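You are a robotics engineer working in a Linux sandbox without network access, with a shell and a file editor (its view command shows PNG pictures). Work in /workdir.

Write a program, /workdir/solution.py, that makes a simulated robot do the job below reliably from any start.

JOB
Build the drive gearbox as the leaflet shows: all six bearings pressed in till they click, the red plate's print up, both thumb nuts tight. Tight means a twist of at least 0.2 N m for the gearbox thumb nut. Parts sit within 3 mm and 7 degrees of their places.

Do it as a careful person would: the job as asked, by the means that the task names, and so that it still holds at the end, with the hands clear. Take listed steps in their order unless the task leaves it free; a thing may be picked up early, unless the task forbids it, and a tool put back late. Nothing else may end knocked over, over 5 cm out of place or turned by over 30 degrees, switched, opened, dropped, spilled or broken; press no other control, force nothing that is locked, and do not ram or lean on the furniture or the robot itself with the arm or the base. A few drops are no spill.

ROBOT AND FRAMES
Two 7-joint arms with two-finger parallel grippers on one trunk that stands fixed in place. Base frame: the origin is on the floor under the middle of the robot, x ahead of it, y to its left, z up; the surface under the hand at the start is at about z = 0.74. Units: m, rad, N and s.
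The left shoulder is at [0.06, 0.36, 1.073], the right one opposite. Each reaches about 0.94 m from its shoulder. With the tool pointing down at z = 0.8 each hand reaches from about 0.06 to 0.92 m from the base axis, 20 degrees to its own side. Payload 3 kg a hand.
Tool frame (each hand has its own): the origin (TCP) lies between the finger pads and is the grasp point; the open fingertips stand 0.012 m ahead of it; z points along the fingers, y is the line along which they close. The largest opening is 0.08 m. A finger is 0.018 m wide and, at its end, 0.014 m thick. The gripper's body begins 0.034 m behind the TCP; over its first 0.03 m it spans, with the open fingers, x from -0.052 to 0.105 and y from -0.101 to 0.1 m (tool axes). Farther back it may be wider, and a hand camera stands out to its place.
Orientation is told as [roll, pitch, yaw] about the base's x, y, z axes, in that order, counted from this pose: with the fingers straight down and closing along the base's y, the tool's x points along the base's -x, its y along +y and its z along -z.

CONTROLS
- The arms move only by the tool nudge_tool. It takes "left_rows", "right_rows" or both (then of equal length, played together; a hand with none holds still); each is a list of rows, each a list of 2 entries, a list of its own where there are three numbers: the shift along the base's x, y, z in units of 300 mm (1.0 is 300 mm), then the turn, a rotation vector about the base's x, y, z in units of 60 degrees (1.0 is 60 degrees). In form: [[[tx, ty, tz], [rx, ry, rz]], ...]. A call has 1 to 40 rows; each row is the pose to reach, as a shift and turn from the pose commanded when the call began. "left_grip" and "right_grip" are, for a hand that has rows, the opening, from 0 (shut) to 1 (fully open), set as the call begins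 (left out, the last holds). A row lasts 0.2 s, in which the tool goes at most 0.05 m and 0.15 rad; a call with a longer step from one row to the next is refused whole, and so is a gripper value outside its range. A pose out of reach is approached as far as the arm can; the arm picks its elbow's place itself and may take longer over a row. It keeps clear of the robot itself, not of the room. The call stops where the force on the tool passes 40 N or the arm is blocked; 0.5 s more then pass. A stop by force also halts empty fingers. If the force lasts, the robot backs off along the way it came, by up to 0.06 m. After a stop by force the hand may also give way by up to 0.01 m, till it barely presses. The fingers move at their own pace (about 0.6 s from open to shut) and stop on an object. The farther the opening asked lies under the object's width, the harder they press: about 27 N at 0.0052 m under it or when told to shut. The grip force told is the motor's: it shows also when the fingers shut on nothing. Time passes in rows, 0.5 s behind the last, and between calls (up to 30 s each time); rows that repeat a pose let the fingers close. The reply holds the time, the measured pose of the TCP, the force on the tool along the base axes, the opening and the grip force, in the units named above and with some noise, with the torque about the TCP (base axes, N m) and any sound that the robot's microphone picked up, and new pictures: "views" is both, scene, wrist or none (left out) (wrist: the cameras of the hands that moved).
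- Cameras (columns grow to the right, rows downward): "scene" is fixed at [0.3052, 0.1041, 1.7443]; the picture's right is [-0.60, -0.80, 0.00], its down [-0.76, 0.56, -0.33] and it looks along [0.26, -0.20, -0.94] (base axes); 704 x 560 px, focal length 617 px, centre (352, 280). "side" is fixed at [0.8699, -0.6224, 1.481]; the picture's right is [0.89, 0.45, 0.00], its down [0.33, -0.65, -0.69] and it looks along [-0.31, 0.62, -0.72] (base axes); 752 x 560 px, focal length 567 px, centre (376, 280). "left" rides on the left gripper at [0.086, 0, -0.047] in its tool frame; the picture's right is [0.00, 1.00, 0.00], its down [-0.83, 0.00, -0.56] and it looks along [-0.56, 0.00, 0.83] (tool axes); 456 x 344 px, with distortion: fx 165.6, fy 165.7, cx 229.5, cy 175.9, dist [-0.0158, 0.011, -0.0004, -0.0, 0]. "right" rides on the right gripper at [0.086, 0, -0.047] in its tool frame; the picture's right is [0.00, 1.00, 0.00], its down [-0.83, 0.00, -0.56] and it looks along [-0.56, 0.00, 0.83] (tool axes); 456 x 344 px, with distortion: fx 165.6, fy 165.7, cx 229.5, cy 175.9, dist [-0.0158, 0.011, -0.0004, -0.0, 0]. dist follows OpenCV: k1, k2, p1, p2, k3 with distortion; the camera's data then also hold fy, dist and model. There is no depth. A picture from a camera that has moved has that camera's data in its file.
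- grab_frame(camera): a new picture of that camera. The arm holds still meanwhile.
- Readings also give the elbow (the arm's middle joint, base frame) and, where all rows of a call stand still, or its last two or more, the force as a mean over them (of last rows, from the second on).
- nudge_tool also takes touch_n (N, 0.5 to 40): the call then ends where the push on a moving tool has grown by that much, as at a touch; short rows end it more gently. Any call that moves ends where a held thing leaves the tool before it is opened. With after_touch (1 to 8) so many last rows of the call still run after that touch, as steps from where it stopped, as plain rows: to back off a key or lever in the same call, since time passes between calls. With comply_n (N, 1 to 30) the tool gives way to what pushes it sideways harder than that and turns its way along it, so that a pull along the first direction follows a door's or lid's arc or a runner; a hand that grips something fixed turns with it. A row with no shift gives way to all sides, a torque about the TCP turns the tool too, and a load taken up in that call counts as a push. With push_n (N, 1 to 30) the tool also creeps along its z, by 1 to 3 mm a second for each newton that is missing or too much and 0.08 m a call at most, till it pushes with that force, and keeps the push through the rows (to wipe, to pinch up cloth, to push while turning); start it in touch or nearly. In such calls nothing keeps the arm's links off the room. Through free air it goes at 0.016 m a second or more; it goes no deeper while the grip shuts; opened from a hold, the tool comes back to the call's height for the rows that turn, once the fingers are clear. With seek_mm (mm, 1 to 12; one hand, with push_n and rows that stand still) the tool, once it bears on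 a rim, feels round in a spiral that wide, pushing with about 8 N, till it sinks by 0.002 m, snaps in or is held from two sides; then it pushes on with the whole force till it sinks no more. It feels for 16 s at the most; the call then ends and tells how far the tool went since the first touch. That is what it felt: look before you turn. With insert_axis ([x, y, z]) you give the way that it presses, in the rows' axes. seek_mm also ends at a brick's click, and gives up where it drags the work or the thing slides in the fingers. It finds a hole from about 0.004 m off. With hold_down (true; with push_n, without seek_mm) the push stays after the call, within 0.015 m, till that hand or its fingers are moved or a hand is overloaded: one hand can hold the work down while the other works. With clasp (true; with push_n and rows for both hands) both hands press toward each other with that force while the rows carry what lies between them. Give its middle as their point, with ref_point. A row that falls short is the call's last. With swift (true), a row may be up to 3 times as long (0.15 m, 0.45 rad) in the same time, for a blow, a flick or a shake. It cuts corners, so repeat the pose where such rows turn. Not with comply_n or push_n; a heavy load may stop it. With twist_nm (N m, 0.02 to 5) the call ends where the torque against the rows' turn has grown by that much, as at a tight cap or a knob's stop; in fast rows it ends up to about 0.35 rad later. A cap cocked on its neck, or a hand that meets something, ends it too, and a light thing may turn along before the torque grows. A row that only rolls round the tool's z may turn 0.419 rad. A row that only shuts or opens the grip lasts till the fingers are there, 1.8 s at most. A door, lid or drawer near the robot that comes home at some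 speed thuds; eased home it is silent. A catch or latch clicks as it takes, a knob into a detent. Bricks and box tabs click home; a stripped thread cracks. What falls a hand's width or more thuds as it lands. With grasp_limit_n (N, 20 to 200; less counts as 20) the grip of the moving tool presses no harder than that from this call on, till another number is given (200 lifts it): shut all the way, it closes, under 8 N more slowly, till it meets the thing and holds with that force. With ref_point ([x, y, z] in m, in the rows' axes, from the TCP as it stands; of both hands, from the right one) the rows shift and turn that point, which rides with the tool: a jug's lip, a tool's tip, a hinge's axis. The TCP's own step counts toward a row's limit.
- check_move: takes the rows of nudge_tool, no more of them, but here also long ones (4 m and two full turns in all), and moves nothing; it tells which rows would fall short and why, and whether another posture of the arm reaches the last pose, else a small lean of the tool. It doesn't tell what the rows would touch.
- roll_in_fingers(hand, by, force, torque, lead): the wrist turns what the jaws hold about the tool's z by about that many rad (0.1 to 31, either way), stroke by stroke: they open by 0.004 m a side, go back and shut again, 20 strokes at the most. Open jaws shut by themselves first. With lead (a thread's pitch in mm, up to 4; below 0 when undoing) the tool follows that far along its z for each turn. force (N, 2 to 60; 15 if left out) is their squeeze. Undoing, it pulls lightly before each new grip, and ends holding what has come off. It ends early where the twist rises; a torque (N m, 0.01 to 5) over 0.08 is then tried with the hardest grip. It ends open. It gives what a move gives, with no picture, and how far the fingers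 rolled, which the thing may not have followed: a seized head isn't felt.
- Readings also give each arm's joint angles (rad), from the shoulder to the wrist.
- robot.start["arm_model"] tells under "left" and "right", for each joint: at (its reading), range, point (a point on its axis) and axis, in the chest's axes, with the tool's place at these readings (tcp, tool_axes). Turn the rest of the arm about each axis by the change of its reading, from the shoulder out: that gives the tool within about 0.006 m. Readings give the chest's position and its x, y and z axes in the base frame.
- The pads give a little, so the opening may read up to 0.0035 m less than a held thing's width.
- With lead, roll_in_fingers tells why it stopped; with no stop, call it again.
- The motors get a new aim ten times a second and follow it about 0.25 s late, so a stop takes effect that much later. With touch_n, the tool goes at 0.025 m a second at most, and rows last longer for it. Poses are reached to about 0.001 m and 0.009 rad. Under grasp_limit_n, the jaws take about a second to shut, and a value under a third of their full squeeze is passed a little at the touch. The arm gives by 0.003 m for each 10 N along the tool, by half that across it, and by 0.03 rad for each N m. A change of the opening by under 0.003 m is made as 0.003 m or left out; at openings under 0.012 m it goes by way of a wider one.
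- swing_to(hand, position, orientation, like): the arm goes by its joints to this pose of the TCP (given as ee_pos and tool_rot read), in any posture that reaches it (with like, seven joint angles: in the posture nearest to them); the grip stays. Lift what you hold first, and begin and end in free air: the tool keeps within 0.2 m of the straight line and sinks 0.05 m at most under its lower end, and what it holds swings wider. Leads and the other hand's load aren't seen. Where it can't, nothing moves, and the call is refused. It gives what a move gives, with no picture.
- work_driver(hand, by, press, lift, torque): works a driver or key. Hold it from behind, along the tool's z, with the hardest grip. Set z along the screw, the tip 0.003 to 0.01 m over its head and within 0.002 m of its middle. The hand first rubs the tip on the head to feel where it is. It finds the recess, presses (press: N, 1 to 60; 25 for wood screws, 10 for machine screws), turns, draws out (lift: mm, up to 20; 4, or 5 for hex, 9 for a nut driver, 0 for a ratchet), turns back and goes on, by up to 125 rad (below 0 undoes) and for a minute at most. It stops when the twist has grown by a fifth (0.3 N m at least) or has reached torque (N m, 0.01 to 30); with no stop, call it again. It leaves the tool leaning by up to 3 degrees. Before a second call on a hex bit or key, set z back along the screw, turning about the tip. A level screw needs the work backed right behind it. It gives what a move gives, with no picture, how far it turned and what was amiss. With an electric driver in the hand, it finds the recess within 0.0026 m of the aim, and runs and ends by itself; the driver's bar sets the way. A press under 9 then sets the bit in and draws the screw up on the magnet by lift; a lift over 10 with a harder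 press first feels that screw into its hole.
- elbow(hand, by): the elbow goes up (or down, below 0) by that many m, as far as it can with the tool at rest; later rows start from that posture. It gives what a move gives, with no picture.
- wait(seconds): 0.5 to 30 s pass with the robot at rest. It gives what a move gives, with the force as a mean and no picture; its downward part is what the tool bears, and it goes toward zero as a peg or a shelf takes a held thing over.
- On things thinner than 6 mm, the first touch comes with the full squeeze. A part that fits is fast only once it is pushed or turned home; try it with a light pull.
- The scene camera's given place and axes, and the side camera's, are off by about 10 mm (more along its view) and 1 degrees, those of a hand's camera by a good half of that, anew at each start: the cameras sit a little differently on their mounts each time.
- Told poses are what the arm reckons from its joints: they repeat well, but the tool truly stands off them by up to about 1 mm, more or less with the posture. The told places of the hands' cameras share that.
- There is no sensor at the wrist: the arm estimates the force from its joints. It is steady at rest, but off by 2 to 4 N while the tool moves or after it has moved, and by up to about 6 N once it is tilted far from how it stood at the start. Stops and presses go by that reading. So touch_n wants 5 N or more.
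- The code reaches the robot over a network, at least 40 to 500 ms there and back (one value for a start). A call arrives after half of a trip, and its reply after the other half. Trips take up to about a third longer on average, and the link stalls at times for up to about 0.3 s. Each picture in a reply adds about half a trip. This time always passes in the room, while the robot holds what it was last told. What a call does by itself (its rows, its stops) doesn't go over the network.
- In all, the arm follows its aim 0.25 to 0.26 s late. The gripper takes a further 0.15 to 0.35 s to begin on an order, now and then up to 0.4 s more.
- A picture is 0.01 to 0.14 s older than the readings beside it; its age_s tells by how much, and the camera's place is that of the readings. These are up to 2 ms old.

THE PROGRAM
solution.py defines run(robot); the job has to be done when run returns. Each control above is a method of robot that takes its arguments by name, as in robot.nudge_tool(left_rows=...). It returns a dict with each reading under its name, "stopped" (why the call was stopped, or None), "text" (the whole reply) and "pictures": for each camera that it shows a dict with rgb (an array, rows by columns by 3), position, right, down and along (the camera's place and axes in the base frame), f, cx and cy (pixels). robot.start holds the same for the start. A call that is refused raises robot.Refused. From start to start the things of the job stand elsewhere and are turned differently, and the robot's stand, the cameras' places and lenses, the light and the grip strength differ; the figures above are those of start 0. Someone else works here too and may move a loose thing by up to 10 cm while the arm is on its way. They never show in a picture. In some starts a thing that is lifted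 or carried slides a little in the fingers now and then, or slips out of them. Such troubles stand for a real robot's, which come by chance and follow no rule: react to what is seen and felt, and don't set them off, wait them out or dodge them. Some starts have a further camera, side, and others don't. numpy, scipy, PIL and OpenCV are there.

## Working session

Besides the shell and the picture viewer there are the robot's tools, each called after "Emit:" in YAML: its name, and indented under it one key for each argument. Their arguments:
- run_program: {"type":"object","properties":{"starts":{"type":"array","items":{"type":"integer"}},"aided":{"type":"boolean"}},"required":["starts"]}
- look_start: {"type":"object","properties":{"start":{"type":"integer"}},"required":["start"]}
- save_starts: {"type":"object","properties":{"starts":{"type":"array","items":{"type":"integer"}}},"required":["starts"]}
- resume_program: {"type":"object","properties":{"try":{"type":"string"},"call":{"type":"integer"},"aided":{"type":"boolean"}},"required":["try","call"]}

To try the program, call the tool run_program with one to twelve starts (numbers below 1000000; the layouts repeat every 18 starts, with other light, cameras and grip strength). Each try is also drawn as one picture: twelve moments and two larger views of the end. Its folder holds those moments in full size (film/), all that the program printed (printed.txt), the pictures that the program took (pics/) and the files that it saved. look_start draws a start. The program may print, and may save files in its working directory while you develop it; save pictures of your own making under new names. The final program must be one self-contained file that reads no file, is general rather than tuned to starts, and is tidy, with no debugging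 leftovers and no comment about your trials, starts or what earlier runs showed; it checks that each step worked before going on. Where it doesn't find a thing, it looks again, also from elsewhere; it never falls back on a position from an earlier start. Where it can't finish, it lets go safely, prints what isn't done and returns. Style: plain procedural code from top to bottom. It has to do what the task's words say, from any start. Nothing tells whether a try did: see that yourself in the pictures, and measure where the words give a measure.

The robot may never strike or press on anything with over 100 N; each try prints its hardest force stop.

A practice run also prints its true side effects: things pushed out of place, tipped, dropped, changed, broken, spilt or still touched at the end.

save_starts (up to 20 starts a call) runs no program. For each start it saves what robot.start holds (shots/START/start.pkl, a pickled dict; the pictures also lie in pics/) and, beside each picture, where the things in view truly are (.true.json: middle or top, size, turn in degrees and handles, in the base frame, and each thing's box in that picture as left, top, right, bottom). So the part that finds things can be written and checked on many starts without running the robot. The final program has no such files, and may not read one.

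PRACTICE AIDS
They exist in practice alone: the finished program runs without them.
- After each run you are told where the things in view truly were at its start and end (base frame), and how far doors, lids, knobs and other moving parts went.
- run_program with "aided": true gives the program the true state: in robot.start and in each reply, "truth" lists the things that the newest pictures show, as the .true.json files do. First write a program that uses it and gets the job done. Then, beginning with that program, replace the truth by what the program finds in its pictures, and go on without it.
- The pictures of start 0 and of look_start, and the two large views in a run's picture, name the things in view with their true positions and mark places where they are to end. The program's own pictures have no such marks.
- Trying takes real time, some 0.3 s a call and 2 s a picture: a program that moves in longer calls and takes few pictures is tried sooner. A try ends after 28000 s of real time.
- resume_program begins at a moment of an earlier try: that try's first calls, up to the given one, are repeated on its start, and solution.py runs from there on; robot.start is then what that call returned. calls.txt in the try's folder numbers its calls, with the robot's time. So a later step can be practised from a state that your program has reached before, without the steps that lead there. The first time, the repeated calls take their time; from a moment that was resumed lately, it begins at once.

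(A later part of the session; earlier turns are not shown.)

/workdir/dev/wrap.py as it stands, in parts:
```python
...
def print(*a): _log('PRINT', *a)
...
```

Emit:
run_program:
  starts: [260,261,262,263,264,265,266,267,268,269,270,272]

```text
start 260: the program ran to its end; ended at 1504 s after 787 calls; force stops 0; side effects: none; picture: runs/039_start260/film.png
truly, at the start (base frame, m): gearbox base middle [0.522, 0.066, 0.771], turned -66.0 degrees; front plate middle [0.82, 0.057, 0.757], turned -88.0 degrees; short gear shaft middle [0.618, 0.385, 0.764], turned 61.0 degrees; short gear shaft middle [0.738, 0.124, 0.764], turned -23.0 degrees; long gear shaft middle [0.727, 0.25, 0.78], turned -98.0 degrees; small black gear middle [0.735, -0.129, 0.746], turned 151.0 degrees; large black gear middle [0.62, -0.208, 0.746], turned 79.0 degrees; small bronze gear middle [0.615, -0.107, 0.746], turned 79.0 degrees; large bronze gear middle [0.508, -0.119, 0.746], turned -8.0 degrees; white spacer middle [0.818, -0.147, 0.747], turned 47.0 degrees; white spacer middle [0.747, -0.079, 0.747], turned 40.0 degrees; blue standoff middle [0.645, 0.001, 0.755], turned -150.0 degrees; blue standoff middle [0.637, 0.127, 0.755], turned -31.0 degrees; gearbox bearing middle [0.651, 0.173, 0.745], turned -11.0 degrees; gearbox bearing middle [0.715, 0.384, 0.745], turned -30.0 degrees; gearbox bearing middle [0.676, 0.078, 0.745], turned 118.0 degrees
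truly, at the end (base frame, m): gearbox base middle [0.521, 0.067, 0.771], turned -66.0 degrees; front plate middle [0.521, 0.066, 0.786], turned -66.0 degrees; short gear shaft middle [0.52, 0.069, 0.77], turned 15.0 degrees; short gear shaft middle [0.503, 0.106, 0.77], turned -154.0 degrees; long gear shaft middle [0.536, 0.032, 0.779], turned 18.0 degrees; small black gear middle [0.503, 0.106, 0.763], turned -154.0 degrees; large black gear middle [0.52, 0.069, 0.763], turned 75.0 degrees; small bronze gear middle [0.52, 0.069, 0.775], turned 75.0 degrees; large bronze gear middle [0.536, 0.032, 0.776], turned 19.0 degrees; white spacer middle [0.503, 0.106, 0.776], turned 86.0 degrees; white spacer middle [0.536, 0.032, 0.763], turned -101.0 degrees; blue standoff middle [0.566, 0.0, 0.769], turned 21.0 degrees; blue standoff middle [0.476, 0.132, 0.769], turned -33.0 degrees; gearbox bearing middle [0.536, 0.032, 0.752], turned 2.0 degrees; gearbox bearing middle [0.536, 0.032, 0.788], turned -81.0 degrees; gearbox bearing middle [0.503, 0.106, 0.752], turned -87.0 degrees
Step 15: stopped in row 5 (left hand): the held thing left the tool; the commanded pose is now the measured one.

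start 261: the program ran to its end; ended at 1253 s after 759 calls; force stops 0; side effects: none; picture: runs/039_start261/film.png
truly, at the start (base frame, m): gearbox base middle [0.483, -0.242, 0.771], turned -3.0 degrees; front plate middle [0.764, -0.013, 0.757], turned -81.0 degrees; short gear shaft middle [0.57, 0.059, 0.764], turned -121.0 degrees; short gear shaft middle [0.628, 0.091, 0.764], turned -13.0 degrees; long gear shaft middle [0.65, 0.232, 0.78], turned -86.0 degrees; small black gear middle [0.54, 0.015, 0.746], turned -3.0 degrees; large black gear middle [0.389, -0.092, 0.746], turned -85.0 degrees; small bronze gear middle [0.446, 0.064, 0.746], turned -143.0 degrees; large bronze gear middle [0.709, -0.238, 0.746], turned 168.0 degrees; white spacer middle [0.528, -0.07, 0.747], turned -42.0 degrees; white spacer middle [0.614, -0.249, 0.747], turned 8.0 degrees; blue standoff middle [0.745, 0.145, 0.755], turned -92.0 degrees; blue standoff middle [0.597, -0.176, 0.755], turned -98.0 degrees; gearbox bearing middle [0.561, 0.156, 0.745], turned -103.0 degrees; gearbox bearing middle [0.614, 0.011, 0.745], turned -82.0 degrees; gearbox bearing middle [0.593, -0.071, 0.745], turned -164.0 degrees
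truly, at the end (base frame, m): gearbox base middle [0.483, -0.242, 0.771], turned -3.0 degrees; front plate middle [0.484, -0.242, 0.786], turned -3.0 degrees; short gear shaft middle [0.48, -0.242, 0.77], turned -134.0 degrees; short gear shaft middle [0.44, -0.24, 0.77], turned 168.0 degrees; long gear shaft middle [0.521, -0.244, 0.779], turned 65.0 degrees; small black gear middle [0.44, -0.24, 0.763], turned -133.0 degrees; large black gear middle [0.481, -0.242, 0.763], turned -135.0 degrees; small bronze gear middle [0.481, -0.242, 0.775], turned -135.0 degrees; large bronze gear middle [0.521, -0.244, 0.776], turned -175.0 degrees; white spacer middle [0.521, -0.244, 0.763], turned 125.0 degrees; white spacer middle [0.44, -0.24, 0.776], turned 167.0 degrees; blue standoff middle [0.563, -0.233, 0.769], turned -79.0 degrees; blue standoff middle [0.404, -0.252, 0.769], turned -3.0 degrees; gearbox bearing middle [0.44, -0.24, 0.788], turned -33.0 degrees; gearbox bearing middle [0.481, -0.242, 0.788], turned -77.0 degrees; gearbox bearing middle [0.44, -0.24, 0.752], turned 6.0 degrees
Step 11: stopped in row 7 (right hand): the held thing left the tool; the commanded pose is now the measured one.
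Step 11: the small bronze gear is not between the fingers.

start 262: the program ran to its end; ended at 1450 s after 886 calls; force stops 0; side effects: none; picture: runs/039_start262/film.png
truly, at the start (base frame, m): gearbox base middle [0.59, 0.015, 0.771], turned -90.0 degrees; front plate middle [0.778, -0.001, 0.757], turned -93.0 degrees; short gear shaft middle [0.5, 0.22, 0.764], turned 43.0 degrees; short gear shaft middle [0.484, -0.016, 0.764], turned 44.0 degrees; long gear shaft middle [0.649, 0.223, 0.78], turned -97.0 degrees; small black gear middle [0.5, -0.181, 0.746], turned 144.0 degrees; large black gear middle [0.847, -0.257, 0.746], turned 142.0 degrees; small bronze gear middle [0.702, 0.056, 0.746], turned 174.0 degrees; large bronze gear middle [0.748, -0.183, 0.746], turned -109.0 degrees; white spacer middle [0.593, -0.222, 0.747], turned 171.0 degrees; white spacer middle [0.495, -0.245, 0.747], turned -122.0 degrees; blue standoff middle [0.647, 0.142, 0.755], turned 179.0 degrees; blue standoff middle [0.643, 0.355, 0.755], turned 113.0 degrees; gearbox bearing middle [0.824, 0.27, 0.745], turned -41.0 degrees; gearbox bearing middle [0.541, 0.162, 0.745], turned 82.0 degrees; gearbox bearing middle [0.446, 0.121, 0.745], turned -17.0 degrees
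truly, at the end (base frame, m): gearbox base middle [0.59, 0.015, 0.771], turned -90.0 degrees; front plate middle [0.59, 0.013, 0.786], turned -91.0 degrees; short gear shaft middle [0.59, 0.017, 0.77], turned 44.0 degrees; short gear shaft middle [0.59, 0.057, 0.77], turned 43.0 degrees; long gear shaft middle [0.59, -0.024, 0.779], turned -156.0 degrees; small black gear middle [0.59, 0.058, 0.763], turned 163.0 degrees; large black gear middle [0.59, 0.017, 0.763], turned 104.0 degrees; small bronze gear middle [0.59, 0.017, 0.775], turned 104.0 degrees; large bronze gear middle [0.59, -0.024, 0.776], turned -156.0 degrees; white spacer middle [0.59, -0.024, 0.763], turned 84.0 degrees; white spacer middle [0.591, 0.057, 0.776], turned -17.0 degrees; blue standoff middle [0.577, 0.093, 0.769], turned -163.0 degrees; blue standoff middle [0.603, -0.065, 0.769], turned 39.0 degrees; gearbox bearing middle [0.589, -0.024, 0.788], turned -112.0 degrees; gearbox bearing middle [0.59, 0.017, 0.752], turned 64.0 degrees; gearbox bearing middle [0.59, 0.058, 0.752], turned 67.0 degrees
Step 2: stopped in row 8 (right hand): the held thing left the tool; the commanded pose is now the measured one.
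Step 2: stopped in row 4 (right hand): the held thing left the tool; the commanded pose is now the measured one.
Step 2: the bearing is not between the fingers.
Step 15: stopped in row 5 (left hand): the held thing left the tool; the commanded pose is now the measured one.
Step 16: stopped in row 5 (right hand): the held thing left the tool; the commanded pose is now the measured one.
Step 18: stopped in row 4 (left hand): the held thing left the tool; the commanded pose is now the measured one.

start 263: the program ran to its end; ended at 1426 s after 864 calls; force stops 0; side effects: none; picture: runs/039_start263/film.png
truly, at the start (base frame, m): gearbox base middle [0.617, 0.001, 0.771], turned -92.0 degrees; front plate middle [0.772, 0.054, 0.757], turned -91.0 degrees; short gear shaft middle [0.577, 0.339, 0.764], turned -117.0 degrees; short gear shaft middle [0.564, 0.139, 0.764], turned -45.0 degrees; long gear shaft middle [0.663, 0.249, 0.78], turned -99.0 degrees; small black gear middle [0.698, -0.114, 0.746], turned 119.0 degrees; large black gear middle [0.541, -0.242, 0.746], turned 173.0 degrees; small bronze gear middle [0.416, -0.196, 0.746], turned -25.0 degrees; large bronze gear middle [0.652, -0.207, 0.746], turned -136.0 degrees; white spacer middle [0.626, -0.275, 0.747], turned -128.0 degrees; white spacer middle [0.777, -0.266, 0.747], turned -114.0 degrees; blue standoff middle [0.752, 0.205, 0.755], turned -98.0 degrees; blue standoff middle [0.804, 0.289, 0.755], turned 94.0 degrees; gearbox bearing middle [0.661, 0.384, 0.745], turned -77.0 degrees; gearbox bearing middle [0.497, 0.223, 0.745], turned 85.0 degrees; gearbox bearing middle [0.539, -0.092, 0.745], turned 37.0 degrees
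truly, at the end (base frame, m): gearbox base middle [0.618, 0.001, 0.771], turned -92.0 degrees; front plate middle [0.618, 0.0, 0.786], turned -92.0 degrees; short gear shaft middle [0.619, 0.044, 0.77], turned -138.0 degrees; short gear shaft middle [0.618, 0.003, 0.77], turned 15.0 degrees; long gear shaft middle [0.617, -0.037, 0.779], turned -94.0 degrees; small black gear middle [0.619, 0.044, 0.763], turned -138.0 degrees; large black gear middle [0.618, 0.003, 0.763], turned 135.0 degrees; small bronze gear middle [0.618, 0.003, 0.775], turned -45.0 degrees; large bronze gear middle [0.617, -0.037, 0.776], turned -154.0 degrees; white spacer middle [0.617, -0.037, 0.763], turned 86.0 degrees; white spacer middle [0.619, 0.044, 0.776], turned 42.0 degrees; blue standoff middle [0.629, -0.079, 0.769], turned -132.0 degrees; blue standoff middle [0.607, 0.08, 0.769], turned 67.0 degrees; gearbox bearing middle [0.618, 0.003, 0.752], turned -96.0 degrees; gearbox bearing middle [0.619, 0.044, 0.752], turned 39.0 degrees; gearbox bearing middle [0.62, 0.044, 0.788], turned 92.0 degrees
Step 4: stopped in row 14 (left hand): the held thing left the tool; the commanded pose is now the measured one.
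Step 9: the spacer does not slide home at OUT.
Step 9: stopped in row 16 (right hand): the held thing left the tool; the commanded pose is now the measured one.

start 264: the program ran to its end; ended at 1544 s after 846 calls; force stops 0; side effects: none; picture: runs/039_start264/film.png
truly, at the start (base frame, m): gearbox base middle [0.55, 0.052, 0.771], turned 88.0 degrees; front plate middle [0.816, -0.055, 0.757], turned -87.0 degrees; short gear shaft middle [0.758, 0.096, 0.764], turned 112.0 degrees; short gear shaft middle [0.517, 0.205, 0.764], turned 135.0 degrees; long gear shaft middle [0.753, 0.187, 0.78], turned -91.0 degrees; small black gear middle [0.722, -0.135, 0.746], turned -54.0 degrees; large black gear middle [0.875, -0.328, 0.746], turned -169.0 degrees; small bronze gear middle [0.667, -0.051, 0.746], turned -87.0 degrees; large bronze gear middle [0.655, -0.231, 0.746], turned 167.0 degrees; white spacer middle [0.416, -0.126, 0.747], turned 75.0 degrees; white spacer middle [0.741, -0.013, 0.747], turned 103.0 degrees; blue standoff middle [0.741, 0.05, 0.755], turned 63.0 degrees; blue standoff middle [0.718, -0.074, 0.755], turned -161.0 degrees; gearbox bearing middle [0.717, 0.26, 0.745], turned -115.0 degrees; gearbox bearing middle [0.594, 0.186, 0.745], turned -97.0 degrees; gearbox bearing middle [0.497, 0.276, 0.745], turned 149.0 degrees
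truly, at the end (base frame, m): gearbox base middle [0.549, 0.054, 0.771], turned 88.0 degrees; front plate middle [0.55, 0.056, 0.786], turned 88.0 degrees; short gear shaft middle [0.549, 0.052, 0.77], turned 152.0 degrees; short gear shaft middle [0.548, 0.011, 0.77], turned 130.0 degrees; long gear shaft middle [0.551, 0.093, 0.779], turned 64.0 degrees; small black gear middle [0.548, 0.011, 0.763], turned 10.0 degrees; large black gear middle [0.549, 0.052, 0.763], turned -148.0 degrees; small bronze gear middle [0.55, 0.052, 0.775], turned 32.0 degrees; large bronze gear middle [0.551, 0.093, 0.776], turned -116.0 degrees; white spacer middle [0.551, 0.093, 0.763], turned 64.0 degrees; white spacer middle [0.548, 0.011, 0.776], turned 70.0 degrees; blue standoff middle [0.539, 0.135, 0.769], turned 10.0 degrees; blue standoff middle [0.56, -0.025, 0.769], turned 67.0 degrees; gearbox bearing middle [0.551, 0.093, 0.752], turned -121.0 degrees; gearbox bearing middle [0.549, 0.052, 0.788], turned -13.0 degrees; gearbox bearing middle [0.548, 0.011, 0.752], turned 98.0 degrees
Step 11: stopped in row 11 (right hand): the held thing left the tool; the commanded pose is now the measured one.
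Step 16: stopped in row 36 (right hand): the held thing left the tool; the commanded pose is now the measured one.
Step 16: stopped in row 5 (left hand): the held thing left the tool; the commanded pose is now the measured one.
Step 17: stopped in row 6 (left hand): the held thing left the tool; the commanded pose is now the measured one.

start 265: the program ran to its end; ended at 1341 s after 807 calls; force stops 0; side effects: none; picture: runs/039_start265/film.png
truly, at the start (base frame, m): gearbox base middle [0.503, 0.042, 0.771], turned 37.0 degrees; front plate middle [0.776, 0.073, 0.757], turned -83.0 degrees; short gear shaft middle [0.697, 0.261, 0.764], turned 76.0 degrees; short gear shaft middle [0.642, 0.355, 0.764], turned 110.0 degrees; long gear shaft middle [0.665, 0.197, 0.78], turned -83.0 degrees; small black gear middle [0.701, -0.269, 0.746], turned -179.0 degrees; large black gear middle [0.526, -0.189, 0.746], turned -62.0 degrees; small bronze gear middle [0.736, -0.223, 0.746], turned -2.0 degrees; large bronze gear middle [0.653, -0.205, 0.746], turned 177.0 degrees; white spacer middle [0.524, -0.266, 0.747], turned -19.0 degrees; white spacer middle [0.636, -0.05, 0.747], turned 177.0 degrees; blue standoff middle [0.456, 0.24, 0.755], turned 33.0 degrees; blue standoff middle [0.599, -0.105, 0.755], turned 155.0 degrees; gearbox bearing middle [0.554, 0.352, 0.745], turned -59.0 degrees; gearbox bearing middle [0.686, 0.006, 0.745], turned -25.0 degrees; gearbox bearing middle [0.8, 0.312, 0.745], turned -5.0 degrees
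truly, at the end (base frame, m): gearbox base middle [0.502, 0.043, 0.771], turned 37.0 degrees; front plate middle [0.503, 0.043, 0.786], turned 37.0 degrees; short gear shaft middle [0.5, 0.041, 0.77], turned 101.0 degrees; long gear shaft middle [0.532, 0.065, 0.779], turned 77.0 degrees; small black gear middle [0.468, 0.017, 0.763], turned 136.0 degrees; large black gear middle [0.5, 0.041, 0.763], turned -79.0 degrees; small bronze gear middle [0.5, 0.041, 0.775], turned 41.0 degrees; large bronze gear middle [0.533, 0.065, 0.776], turned 17.0 degrees; white spacer middle [0.468, 0.017, 0.776], turned 136.0 degrees; white spacer middle [0.532, 0.066, 0.763], turned -163.0 degrees; blue standoff middle [0.558, 0.102, 0.769], turned -123.0 degrees; blue standoff middle [0.448, -0.015, 0.769], turned -29.0 degrees; gearbox bearing middle [0.532, 0.066, 0.752], turned -165.0 degrees; gearbox bearing middle [0.5, 0.041, 0.752], turned -47.0 degrees; gearbox bearing middle [0.467, 0.017, 0.788], turned -68.0 degrees; gearbox bearing middle [0.468, 0.017, 0.752], turned -74.0 degrees
Step 3: stopped in row 13 (left hand): the held thing left the tool; the commanded pose is now the measured one.
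Step 4: the short shaft slipped in the fingers.
Step 18: stopped in row 7 (right hand): the held thing left the tool; the commanded pose is now the measured one.

start 266: the program ran to its end; ended at 1102 s after 685 calls; force stops 1, the hardest at 40 N; side effects: none; picture: runs/039_start266/film.png
truly, at the start (base frame, m): gearbox base middle [0.644, -0.054, 0.771], turned -100.0 degrees; front plate middle [0.78, -0.084, 0.757], turned -94.0 degrees; short gear shaft middle [0.736, 0.074, 0.764], turned -97.0 degrees; short gear shaft middle [0.588, 0.103, 0.764], turned -60.0 degrees; long gear shaft middle [0.693, 0.162, 0.78], turned -89.0 degrees; small black gear middle [0.797, -0.27, 0.746], turned 156.0 degrees; large black gear middle [0.501, -0.027, 0.746], turned 52.0 degrees; small bronze gear middle [0.486, -0.171, 0.746], turned -64.0 degrees; large bronze gear middle [0.578, -0.209, 0.746], turned -111.0 degrees; white spacer middle [0.539, -0.105, 0.747], turned 88.0 degrees; white spacer middle [0.722, -0.223, 0.747], turned 18.0 degrees; blue standoff middle [0.506, 0.176, 0.755], turned -3.0 degrees; blue standoff middle [0.521, 0.103, 0.755], turned -15.0 degrees; gearbox bearing middle [0.836, 0.215, 0.745], turned -135.0 degrees; gearbox bearing middle [0.665, -0.191, 0.745], turned -160.0 degrees; gearbox bearing middle [0.67, 0.094, 0.745], turned 161.0 degrees
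truly, at the end (base frame, m): gearbox base middle [0.644, -0.055, 0.771], turned -100.0 degrees; front plate middle [0.643, -0.055, 0.786], turned -100.0 degrees; short gear shaft middle [0.644, -0.052, 0.77], turned -131.0 degrees; short gear shaft middle [0.651, -0.012, 0.77], turned 6.0 degrees; long gear shaft middle [0.637, -0.092, 0.779], turned -110.0 degrees; small black gear middle [0.652, -0.012, 0.763], turned -114.0 degrees; large black gear middle [0.644, -0.052, 0.763], turned 49.0 degrees; small bronze gear middle [0.644, -0.052, 0.775], turned -71.0 degrees; large bronze gear middle [0.637, -0.092, 0.776], turned -109.0 degrees; white spacer middle [0.652, -0.012, 0.776], turned -174.0 degrees; white spacer middle [0.637, -0.092, 0.763], turned -112.0 degrees; blue standoff middle [0.644, 0.025, 0.769], turned 10.0 degrees; blue standoff middle [0.643, -0.136, 0.769], turned -180.0 degrees; gearbox bearing middle [0.637, -0.092, 0.752], turned -149.0 degrees; gearbox bearing middle [0.637, -0.092, 0.788], turned -157.0 degrees; gearbox bearing middle [0.644, -0.052, 0.752], turned 115.0 degrees
Step 1: no short shaft where it was seen.

start 267: the program ran to its end; ended at 1450 s after 770 calls; force stops 0; side effects: none; picture: runs/039_start267/film.png
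truly, at the start (base frame, m): gearbox base middle [0.64, -0.035, 0.771], turned -90.0 degrees; front plate middle [0.799, 0.054, 0.757], turned -76.0 degrees; short gear shaft middle [0.397, 0.111, 0.764], turned -115.0 degrees; short gear shaft middle [0.517, -0.085, 0.764], turned -156.0 degrees; long gear shaft middle [0.69, 0.212, 0.78], turned -96.0 degrees; small black gear middle [0.841, -0.328, 0.746], turned -91.0 degrees; large black gear middle [0.547, -0.178, 0.746], turned -2.0 degrees; small bronze gear middle [0.698, -0.288, 0.746], turned -126.0 degrees; large bronze gear middle [0.44, -0.185, 0.746], turned -108.0 degrees; white spacer middle [0.82, -0.246, 0.747], turned -49.0 degrees; white spacer middle [0.567, -0.104, 0.747], turned -136.0 degrees; blue standoff middle [0.574, -0.025, 0.755], turned -4.0 degrees; blue standoff middle [0.594, 0.102, 0.755], turned 36.0 degrees; gearbox bearing middle [0.744, 0.296, 0.745], turned 0.0 degrees; gearbox bearing middle [0.567, 0.302, 0.745], turned -38.0 degrees; gearbox bearing middle [0.751, -0.089, 0.745], turned 149.0 degrees
truly, at the end (base frame, m): gearbox base middle [0.61, -0.043, 0.771], turned -87.0 degrees; front plate middle [0.61, -0.044, 0.786], turned -87.0 degrees; short gear shaft middle [0.61, -0.04, 0.77], turned -1.0 degrees; short gear shaft middle [0.608, 0.0, 0.77], turned 51.0 degrees; long gear shaft middle [0.612, -0.081, 0.779], turned -101.0 degrees; small black gear middle [0.608, 0.0, 0.763], turned -69.0 degrees; large black gear middle [0.61, -0.041, 0.763], turned -2.0 degrees; small bronze gear middle [0.61, -0.041, 0.775], turned -121.0 degrees; large bronze gear middle [0.612, -0.081, 0.776], turned -102.0 degrees; white spacer middle [0.608, 0.0, 0.776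], turned 51.0 degrees; white spacer middle [0.612, -0.081, 0.763], turned 139.0 degrees; blue standoff middle [0.629, -0.121, 0.769], turned -64.0 degrees; blue standoff middle [0.593, 0.034, 0.769], turned 55.0 degrees; gearbox bearing middle [0.61, -0.04, 0.752], turned -35.0 degrees; gearbox bearing middle [0.608, 0.0, 0.752], turned -70.0 degrees; gearbox bearing middle [0.61, -0.04, 0.788], turned 114.0 degrees
Step 20: stopped in row 5 (left hand): the held thing left the tool; the commanded pose is now the measured one.

start 268: the program ran to its end; ended at 1515 s after 784 calls; force stops 0; side effects: none; picture: runs/039_start268/film.png
truly, at the start (base frame, m): gearbox base middle [0.478, -0.003, 0.771], turned -2.0 degrees; front plate middle [0.76, 0.064, 0.757], turned -90.0 degrees; short gear shaft middle [0.692, 0.013, 0.764], turned 97.0 degrees; short gear shaft middle [0.399, 0.229, 0.764], turned 77.0 degrees; long gear shaft middle [0.728, 0.286, 0.78], turned -92.0 degrees; small black gear middle [0.777, -0.211, 0.746], turned -63.0 degrees; large black gear middle [0.513, 0.119, 0.746], turned 139.0 degrees; small bronze gear middle [0.647, -0.198, 0.746], turned -4.0 degrees; large bronze gear middle [0.507, -0.155, 0.746], turned 102.0 degrees; white spacer middle [0.663, -0.112, 0.747], turned -102.0 degrees; white spacer middle [0.585, -0.166, 0.747], turned 55.0 degrees; blue standoff middle [0.673, -0.022, 0.755], turned 19.0 degrees; blue standoff middle [0.685, 0.225, 0.755], turned 63.0 degrees; gearbox bearing middle [0.773, 0.195, 0.745], turned -147.0 degrees; gearbox bearing middle [0.631, 0.039, 0.745], turned -54.0 degrees; gearbox bearing middle [0.457, 0.258, 0.745], turned 88.0 degrees
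truly, at the end (base frame, m): gearbox base middle [0.476, -0.004, 0.771], turned -3.0 degrees; front plate middle [0.477, -0.004, 0.786], turned -3.0 degrees; short gear shaft middle [0.474, -0.004, 0.77], turned 45.0 degrees; short gear shaft middle [0.433, -0.002, 0.77], turned -103.0 degrees; long gear shaft middle [0.515, -0.006, 0.779], turned 178.0 degrees; small black gear middle [0.433, -0.002, 0.763], turned 77.0 degrees; large black gear middle [0.474, -0.004, 0.763], turned 103.0 degrees; small bronze gear middle [0.474, -0.004, 0.775], turned -13.0 degrees; large bronze gear middle [0.515, -0.006, 0.776], turned -62.0 degrees; white spacer middle [0.515, -0.006, 0.763], turned 118.0 degrees; white spacer middle [0.433, -0.002, 0.776], turned -163.0 degrees; blue standoff middle [0.398, -0.015, 0.769], turned -160.0 degrees; blue standoff middle [0.557, 0.006, 0.769], turned 27.0 degrees; gearbox bearing middle [0.515, -0.006, 0.788], turned -106.0 degrees; gearbox bearing middle [0.474, -0.004, 0.752], turned -85.0 degrees; gearbox bearing middle [0.433, -0.002, 0.788], turned 15.0 degrees
Step 3: stopped in row 5 (left hand): the held thing left the tool; the commanded pose is now the measured one.
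Step 6: the long shaft slipped in the fingers.
Step 19: the nut is not between the fingers.

start 269: the program ran to its end; ended at 1466 s after 791 calls; force stops 0; side effects: none; picture: runs/039_start269/film.png
truly, at the start (base frame, m): gearbox base middle [0.57, 0.089, 0.771], turned -91.0 degrees; front plate middle [0.76, 0.114, 0.757], turned -90.0 degrees; short gear shaft middle [0.638, 0.152, 0.764], turned 94.0 degrees; short gear shaft middle [0.66, 0.231, 0.764], turned -34.0 degrees; long gear shaft middle [0.689, 0.341, 0.78], turned -103.0 degrees; small black gear middle [0.465, 0.081, 0.746], turned -55.0 degrees; large black gear middle [0.427, -0.088, 0.746], turned 102.0 degrees; small bronze gear middle [0.525, -0.126, 0.746], turned -107.0 degrees; large bronze gear middle [0.807, -0.165, 0.746], turned 73.0 degrees; white spacer middle [0.435, 0.153, 0.747], turned 129.0 degrees; white spacer middle [0.771, -0.084, 0.747], turned -144.0 degrees; blue standoff middle [0.69, 0.068, 0.755], turned -72.0 degrees; blue standoff middle [0.523, 0.404, 0.755], turned -39.0 degrees; gearbox bearing middle [0.617, -0.072, 0.745], turned -109.0 degrees; gearbox bearing middle [0.361, 0.121, 0.745], turned 7.0 degrees; gearbox bearing middle [0.562, 0.232, 0.745], turned -165.0 degrees
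truly, at the end (base frame, m): gearbox base middle [0.569, 0.089, 0.771], turned -91.0 degrees; front plate middle [0.569, 0.088, 0.786], turned -91.0 degrees; short gear shaft middle [0.569, 0.091, 0.77], turned 70.0 degrees; short gear shaft middle [0.57, 0.132, 0.77], turned -15.0 degrees; long gear shaft middle [0.568, 0.051, 0.779], turned -97.0 degrees; small black gear middle [0.57, 0.132, 0.763], turned -75.0 degrees; large black gear middle [0.569, 0.092, 0.763], turned 69.0 degrees; small bronze gear middle [0.57, 0.091, 0.775], turned -109.0 degrees; large bronze gear middle [0.569, 0.051, 0.776], turned -37.0 degrees; white spacer middle [0.568, 0.051, 0.763], turned 141.0 degrees; white spacer middle [0.57, 0.132, 0.776], turned -75.0 degrees; blue standoff middle [0.557, 0.167, 0.769], turned -140.0 degrees; blue standoff middle [0.581, 0.008, 0.769], turned -105.0 degrees; gearbox bearing middle [0.569, 0.091, 0.752], turned -175.0 degrees; gearbox bearing middle [0.57, 0.132, 0.752], turned -29.0 degrees; gearbox bearing middle [0.568, 0.051, 0.788], turned 133.0 degrees
Step 15: stopped in row 5 (left hand): the held thing left the tool; the commanded pose is now the measured one.
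Step 17: stopped in row 10 (left hand): the held thing left the tool; the commanded pose is now the measured one.

start 270: the program ran to its end; ended at 1240 s after 765 calls; force stops 0; side effects: none; picture: runs/039_start270/film.png
truly, at the start (base frame, m): gearbox base middle [0.534, -0.107, 0.771], turned 175.0 degrees; front plate middle [0.76, -0.086, 0.757], turned -90.0 degrees; short gear shaft middle [0.616, -0.03, 0.764], turned 147.0 degrees; short gear shaft middle [0.555, 0.093, 0.764], turned -4.0 degrees; long gear shaft middle [0.671, 0.146, 0.78], turned -103.0 degrees; small black gear middle [0.627, -0.364, 0.746], turned -166.0 degrees; large black gear middle [0.491, -0.346, 0.746], turned -131.0 degrees; small bronze gear middle [0.611, 0.062, 0.746], turned 18.0 degrees; large bronze gear middle [0.456, -0.231, 0.746], turned 8.0 degrees; white spacer middle [0.715, -0.355, 0.747], turned 74.0 degrees; white spacer middle [0.567, -0.322, 0.747], turned -93.0 degrees; blue standoff middle [0.574, 0.003, 0.755], turned -43.0 degrees; blue standoff middle [0.572, -0.237, 0.755], turned -131.0 degrees; gearbox bearing middle [0.764, 0.218, 0.745], turned 150.0 degrees; gearbox bearing middle [0.692, 0.031, 0.745], turned -173.0 degrees; gearbox bearing middle [0.651, -0.288, 0.745], turned 123.0 degrees
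truly, at the end (base frame, m): gearbox base middle [0.535, -0.107, 0.771], turned 175.0 degrees; front plate middle [0.534, -0.107, 0.786], turned 175.0 degrees; short gear shaft middle [0.538, -0.107, 0.77], turned 136.0 degrees; short gear shaft middle [0.578, -0.111, 0.77], turned 170.0 degrees; long gear shaft middle [0.497, -0.104, 0.779], turned 92.0 degrees; small black gear middle [0.578, -0.11, 0.763], turned 170.0 degrees; large black gear middle [0.538, -0.107, 0.763], turned -165.0 degrees; small bronze gear middle [0.538, -0.107, 0.775], turned 18.0 degrees; large bronze gear middle [0.497, -0.104, 0.776], turned 152.0 degrees; white spacer middle [0.578, -0.11, 0.776], turned -70.0 degrees; white spacer middle [0.497, -0.104, 0.763], turned 92.0 degrees; blue standoff middle [0.454, -0.114, 0.769], turned 97.0 degrees; blue standoff middle [0.614, -0.099, 0.769], turned 73.0 degrees; gearbox bearing middle [0.497, -0.103, 0.788], turned 21.0 degrees; gearbox bearing middle [0.578, -0.11, 0.788], turned 91.0 degrees; gearbox bearing middle [0.537, -0.107, 0.752], turned 95.0 degrees

start 272: the program ran to its end; ended at 1722 s after 856 calls; force stops 0; side effects: none; picture: runs/039_start272/film.png
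truly, at the start (base frame, m): gearbox base middle [0.652, 0.048, 0.771], turned -84.0 degrees; front plate middle [0.815, 0.023, 0.757], turned -89.0 degrees; short gear shaft middle [0.655, 0.274, 0.764], turned -49.0 degrees; short gear shaft middle [0.736, 0.02, 0.764], turned 105.0 degrees; long gear shaft middle [0.631, 0.233, 0.78], turned -75.0 degrees; small black gear middle [0.789, -0.214, 0.746], turned -123.0 degrees; large black gear middle [0.458, 0.014, 0.746], turned 143.0 degrees; small bronze gear middle [0.544, -0.238, 0.746], turned -158.0 degrees; large bronze gear middle [0.706, -0.251, 0.746], turned 99.0 degrees; white spacer middle [0.521, 0.113, 0.747], turned -109.0 degrees; white spacer middle [0.823, -0.26, 0.747], turned 166.0 degrees; blue standoff middle [0.543, -0.081, 0.755], turned 85.0 degrees; blue standoff middle [0.584, 0.333, 0.755], turned 34.0 degrees; gearbox bearing middle [0.656, 0.364, 0.745], turned -118.0 degrees; gearbox bearing middle [0.72, 0.274, 0.745], turned -84.0 degrees; gearbox bearing middle [0.736, -0.147, 0.745], turned 168.0 degrees
truly, at the end (base frame, m): gearbox base middle [0.652, 0.05, 0.771], turned -84.0 degrees; front plate middle [0.653, 0.049, 0.786], turned -84.0 degrees; short gear shaft middle [0.652, 0.052, 0.77], turned -31.0 degrees; short gear shaft middle [0.648, 0.092, 0.77], turned -31.0 degrees; long gear shaft middle [0.657, 0.012, 0.779], turned -71.0 degrees; small black gear middle [0.648, 0.092, 0.763], turned -31.0 degrees; large black gear middle [0.652, 0.052, 0.763], turned 149.0 degrees; small bronze gear middle [0.652, 0.052, 0.775], turned -151.0 degrees; large bronze gear middle [0.657, 0.012, 0.776], turned 109.0 degrees; white spacer middle [0.657, 0.012, 0.763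], turned 169.0 degrees; white spacer middle [0.648, 0.092, 0.776], turned -151.0 degrees; blue standoff middle [0.63, 0.126, 0.769], turned 90.0 degrees; blue standoff middle [0.675, -0.028, 0.769], turned -32.0 degrees; gearbox bearing middle [0.652, 0.052, 0.788], turned -167.0 degrees; gearbox bearing middle [0.648, 0.092, 0.788], turned -29.0 degrees; gearbox bearing middle [0.648, 0.092, 0.752], turned -101.0 degrees
Step 3: stopped in row 25 (right hand): the held thing left the tool; the commanded pose is now the measured one.
Step 17: stopped in row 14 (left hand): the held thing left the tool; the commanded pose is now the measured one.
```

```bash
cd /workdir; cmp solution.py dev/final_v1.py && echo same; for d in runs/039_*; do echo "$d lines $(wc -l < $d/printed.txt) notdone $(grep -c -E 'Not |While|Trace' $d/printed.txt) left $(grep -c 'left the tool' $d/printed.txt) slipped $(grep -c 'slipped' $d/printed.txt)"; done; ls runs/039_start267 runs/039_start267/film; python -c "
from PIL import Image; import glob
for f in ['runs/039_start267/film.png']+sorted(glob.glob('runs/039_start267/film/*'))[-3:]: print(f, Image.open(f).size)"
```

```text
same
runs/039_start260 lines 1 notdone 0 left 1 slipped 0
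runs/039_start261 lines 2 notdone 0 left 1 slipped 0
runs/039_start262 lines 6 notdone 0 left 5 slipped 0
runs/039_start263 lines 3 notdone 0 left 2 slipped 0
runs/039_start264 lines 4 notdone 0 left 4 slipped 0
runs/039_start265 lines 3 notdone 0 left 2 slipped 1
runs/039_start266 lines 1 notdone 0 left 0 slipped 0
runs/039_start267 lines 1 notdone 0 left 1 slipped 0
runs/039_start268 lines 3 notdone 0 left 1 slipped 1
runs/039_start269 lines 2 notdone 0 left 2 slipped 0
runs/039_start270 lines 0 notdone 0 left 0 slipped 0
runs/039_start272 lines 2 notdone 0 left 2 slipped 0
runs/039_start267:
calls.txt
film
film.png
pics
printed.txt
solution.py

runs/039_start267/film:
00_0s.png
01_45s.png
02_110s.png
03_155s.png
04_242s.png
05_337s.png
06_516s.png
07_711s.png
08_880s.png
09_1030s.png
10_1258s.png
11_1450s.png
runs/039_start267/film.png (1280, 1000)
runs/039_start267/film/09_1030s.png (640, 400)
runs/039_start267/film/10_1258s.png (640, 400)
runs/039_start267/film/11_1450s.png (640, 400)
```

View /workdir/runs/039_start267/film.png

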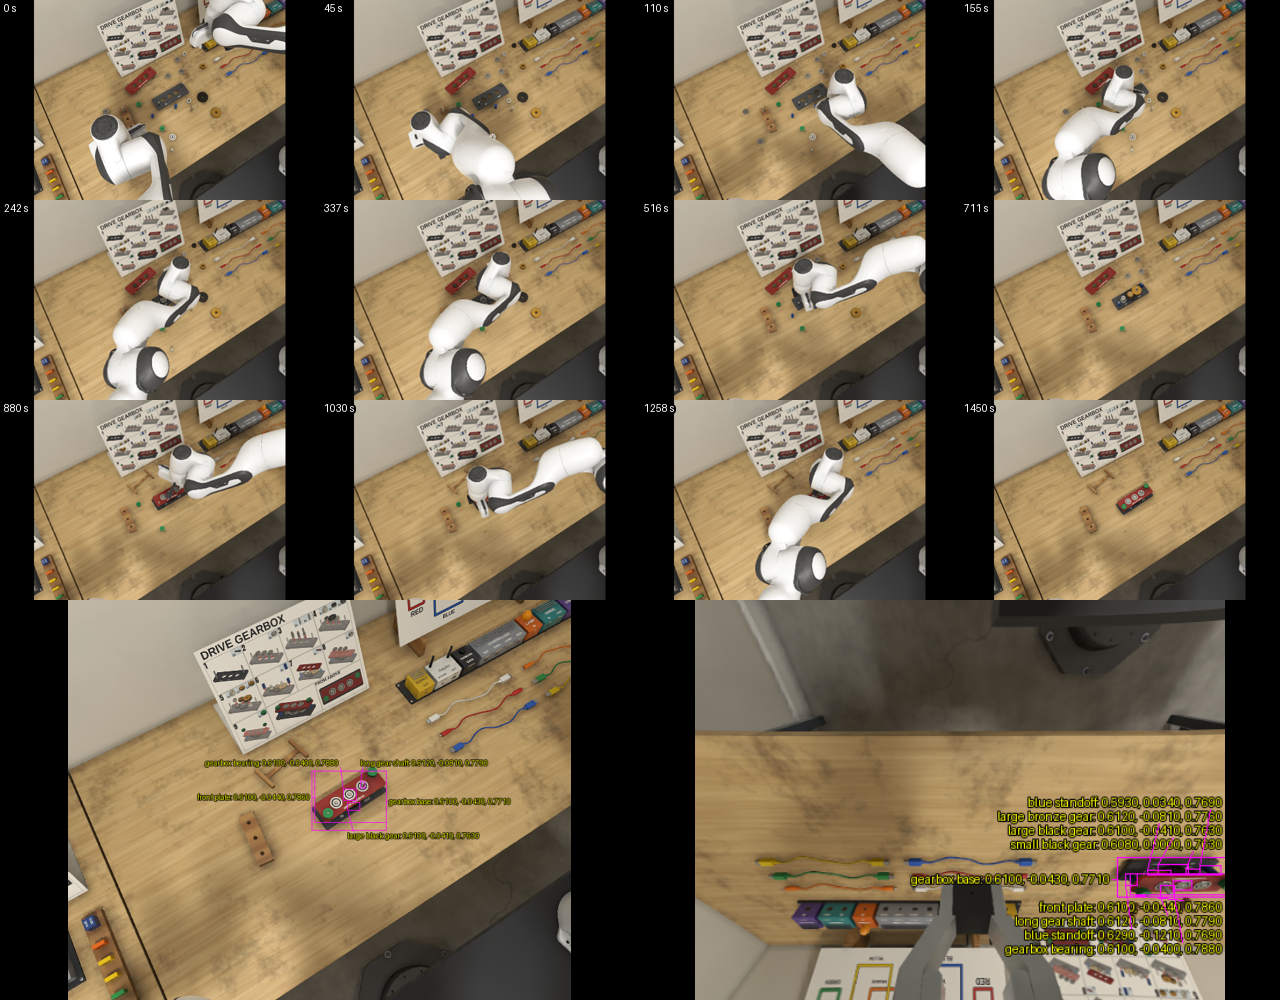

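```bash
cd /workdir; cat > dev/t52.py <<'E'
import glob,cv2,numpy as np
ims=[]
for d in sorted(glob.glob('runs/039_*')):
    im=cv2.imread(sorted(glob.glob(d+'/film/*'))[-1]); f=im.astype(float)
    g=((f[...,1]>1.35*f[...,2])&(f[...,1]>1.15*f[...,0])&(f[...,1]>50)).astype(np.float32)
    r=((f[...,2]>2.0*f[...,1])&(f[...,2]>60)).astype(np.float32)
    s=cv2.blur(r,(61,61))*np.sqrt(cv2.blur(g,(81,81)).clip(0)); s[:130]=0; s[:,430:]=0
    y,x=np.unravel_index(s.argmax(),s.shape)
    c=cv2.copyMakeBorder(im,60,60,60,60,0)[y:y+120,x:x+120]
    c=cv2.resize(c,None,fx=3,fy=3,interpolation=cv2.INTER_CUBIC); cv2.putText(c,d[-3:],(4,18),0,.6,(0,255,255),2); ims.append(c)
cv2.imwrite('v/ends.png',np.vstack([np.hstack(ims[k:k+4]) for k in (0,4,8)]))
E
python dev/t52.py; cat dev/nut.sh | head -20; ls runs/039_start267/pics/*scene.png; awk '$1>1085 && $1<1226' runs/036_start248/out.txt | tail -32 | sed 's/  */ /g; s/ q \[[^]]*\]//' | cut -c1-130
```

```text
#!/bin/sh
# per tighten call: torque(x100)/width pairs
awk '/> tighten/{on=1; printf "\n%s %s: ", $1, $NF} /DONE|PRINT|PROBE/{on=0} on && / \. [lr] /{ match($0,/T-?[0-9.]+ w[0-9.]+/); split(substr($0,RSTART+1,RLENGTH-1),a," w"); s=$0; sub(/^[^[]*\[ */,"",s); split(s,b," +"); if (a[2]<28) printf "%d/%d ", a[1]*100, (a[2]*10)%100; else printf "[%d] ", a[1]*100 }' /workdir/runs/$1/out.txt; echo
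runs/039_start267/pics/000_scene.png
runs/039_start267/pics/004_scene.png
runs/039_start267/pics/692_scene.png
1178.4 . l 1 [ 640.9 -136.7 808.7] [ -2. 2. 894.] F [ 2.5 -2.4 -0.3] T0.09 w24.1 g38 
1179.7 . l 6 [ 640.8 -136.9 808.7] [ -2. 4. 442.] F [-0.3 -0.9 1.5] T0.33 w24.5 g38 
1181.7 . l 6 [ 640.6 -136.9 808.8] [ 0. 2. -5.] F [ 0.2 -5.2 -0.9] T0.51 w24.5 g38 
1183.6 . l 3 [ 640.6 -136.9 808.7] [ 0. 2. -7.] F [-0.1 -1.6 -1.1] T0.27 w32.5 g0 
1184.9 . l 4 [ 640.3 -136.5 808.3] [ 2. 1. -682.] F [-0.4 1.4 0. ] T0.13 w32.5 g0 
1186.4 . l 1 [ 640.4 -136.5 808.5] [ 0. 0. -679.] F [0. 0.5 0.6] T0.19 w24.1 g38 
1187.5 . l 6 [ 640.6 -136.7 808.6] [ 0. 0. -1124.] F [0.5 1. 0.4] T0.32 w24.5 g38 
1189.6 . l 6 [ 640.7 -136.6 808.7] [ 0. 0. -1576.] F [-0.8 1.4 1.3] T0.38 w24.5 g38 
1191.5 . l 3 [ 640.7 -136.6 808.7] [ 0. 0. -1576.] F [-0.3 1.6 1.2] T0.14 w32.5 g0 
1193.4 . l 4 [ 641. -136.2 805.3] [ 0. 0. -948.] F [ 0.5 0.4 -0.3] T0.21 w32.5 g0 
1194.9 . l 1 [ 640.1 -135.8 805.3] [ 0. 0. -948.] F [-0.7 1. 0.1] T0.24 w24.5 g37 
1196.2 . l 13 [ 640.8 -136. 805.5] [ 0. 0. -1848.] F [2.1 1. 0.4] T0.30 w24.8 g37 
1199.5 . l 3 [ 640.8 -136. 805.4] [ 0. 0. -1848.] F [1.3 2.2 0.5] T0.13 w32.5 g0 
1201.3 . l 5 [ 640.4 -136.7 804.7] [ -2. 0. -944.] F [-0.6 -1.4 0. ] T0.16 w32.5 g0 
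1203.0 . l 1 [ 640.5 -136.6 804.8] [ 0. 0. -947.] F [-0.9 -0.6 0.6] T0.22 w24.8 g38 
1204.3 . l 13 [ 640.5 -136.6 804.9] [ 0. 0. -1844.] F [ 0.8 -0.1 2.1] T0.14 w24.8 g38 
1207.6 . l 3 [ 640.5 -136.7 804.8] [ 0. 0. -1844.] F [0.8 0.9 2.1] T0.11 w32.5 g0 
1209.0 . l 5 [ 640.5 -137. 804.9] [ 0. 0. -946.] F [-0.6 0.2 1.4] T0.07 w32.5 g0 
1210.7 . l 1 [ 640.7 -136.3 805. ] [ 0. 0. -948.] F [-1.1 0.6 2.2] T0.17 w24.8 g38 
1211.8 . l 13 [ 641.3 -135.8 804.9] [ 0. 0. -1850.] F [-1.5 0.3 0. ] T0.21 w24.8 g38 
1215.2 . l 3 [ 641.3 -135.8 804.8] [ 0. 0. -1850.] F [-0.6 -0.1 -1. ] T0.13 w32.5 g0 
1217.0 . l 2 [ 641.2 -135.7 820.1] [ 0. 0. -1850.] F [-1.3 1.6 -0.6] T0.20 w32.5 g0 
1218.0 . l 2 [ 641.5 -135.7 840.3] [ 0. 2. -1850.] F [-0.9 -0.8 1.4] T0.10 w32.5 g0 
1219.2 DONE 20 nut@OUT stud []
1219.2 > recover
1219.2 . l 2 [ 641.4 -135.5 859.9] [ 0. 0. -1850.] F [-0.6 1.3 -0.3] T0.15 w32.5 g0 
1220.3 . l 4 [ 602.5 -103.1 979.9] [ 3. 2. -1850.] F [ 2.2 -0.6 -0.8] T0.25 w32.5 g0 
1221.8 > swing left [ 300. 530. 1000. 0. 0. 0.]
1221.8 . l 0 [300. 529.9 999.9] [-2. 0. -3.] F [ 2.6 -0.9 1.4] T0.05 w32.5 g0 
1225.5 > recover
1225.5 > recover
1225.5 CPU 64
```

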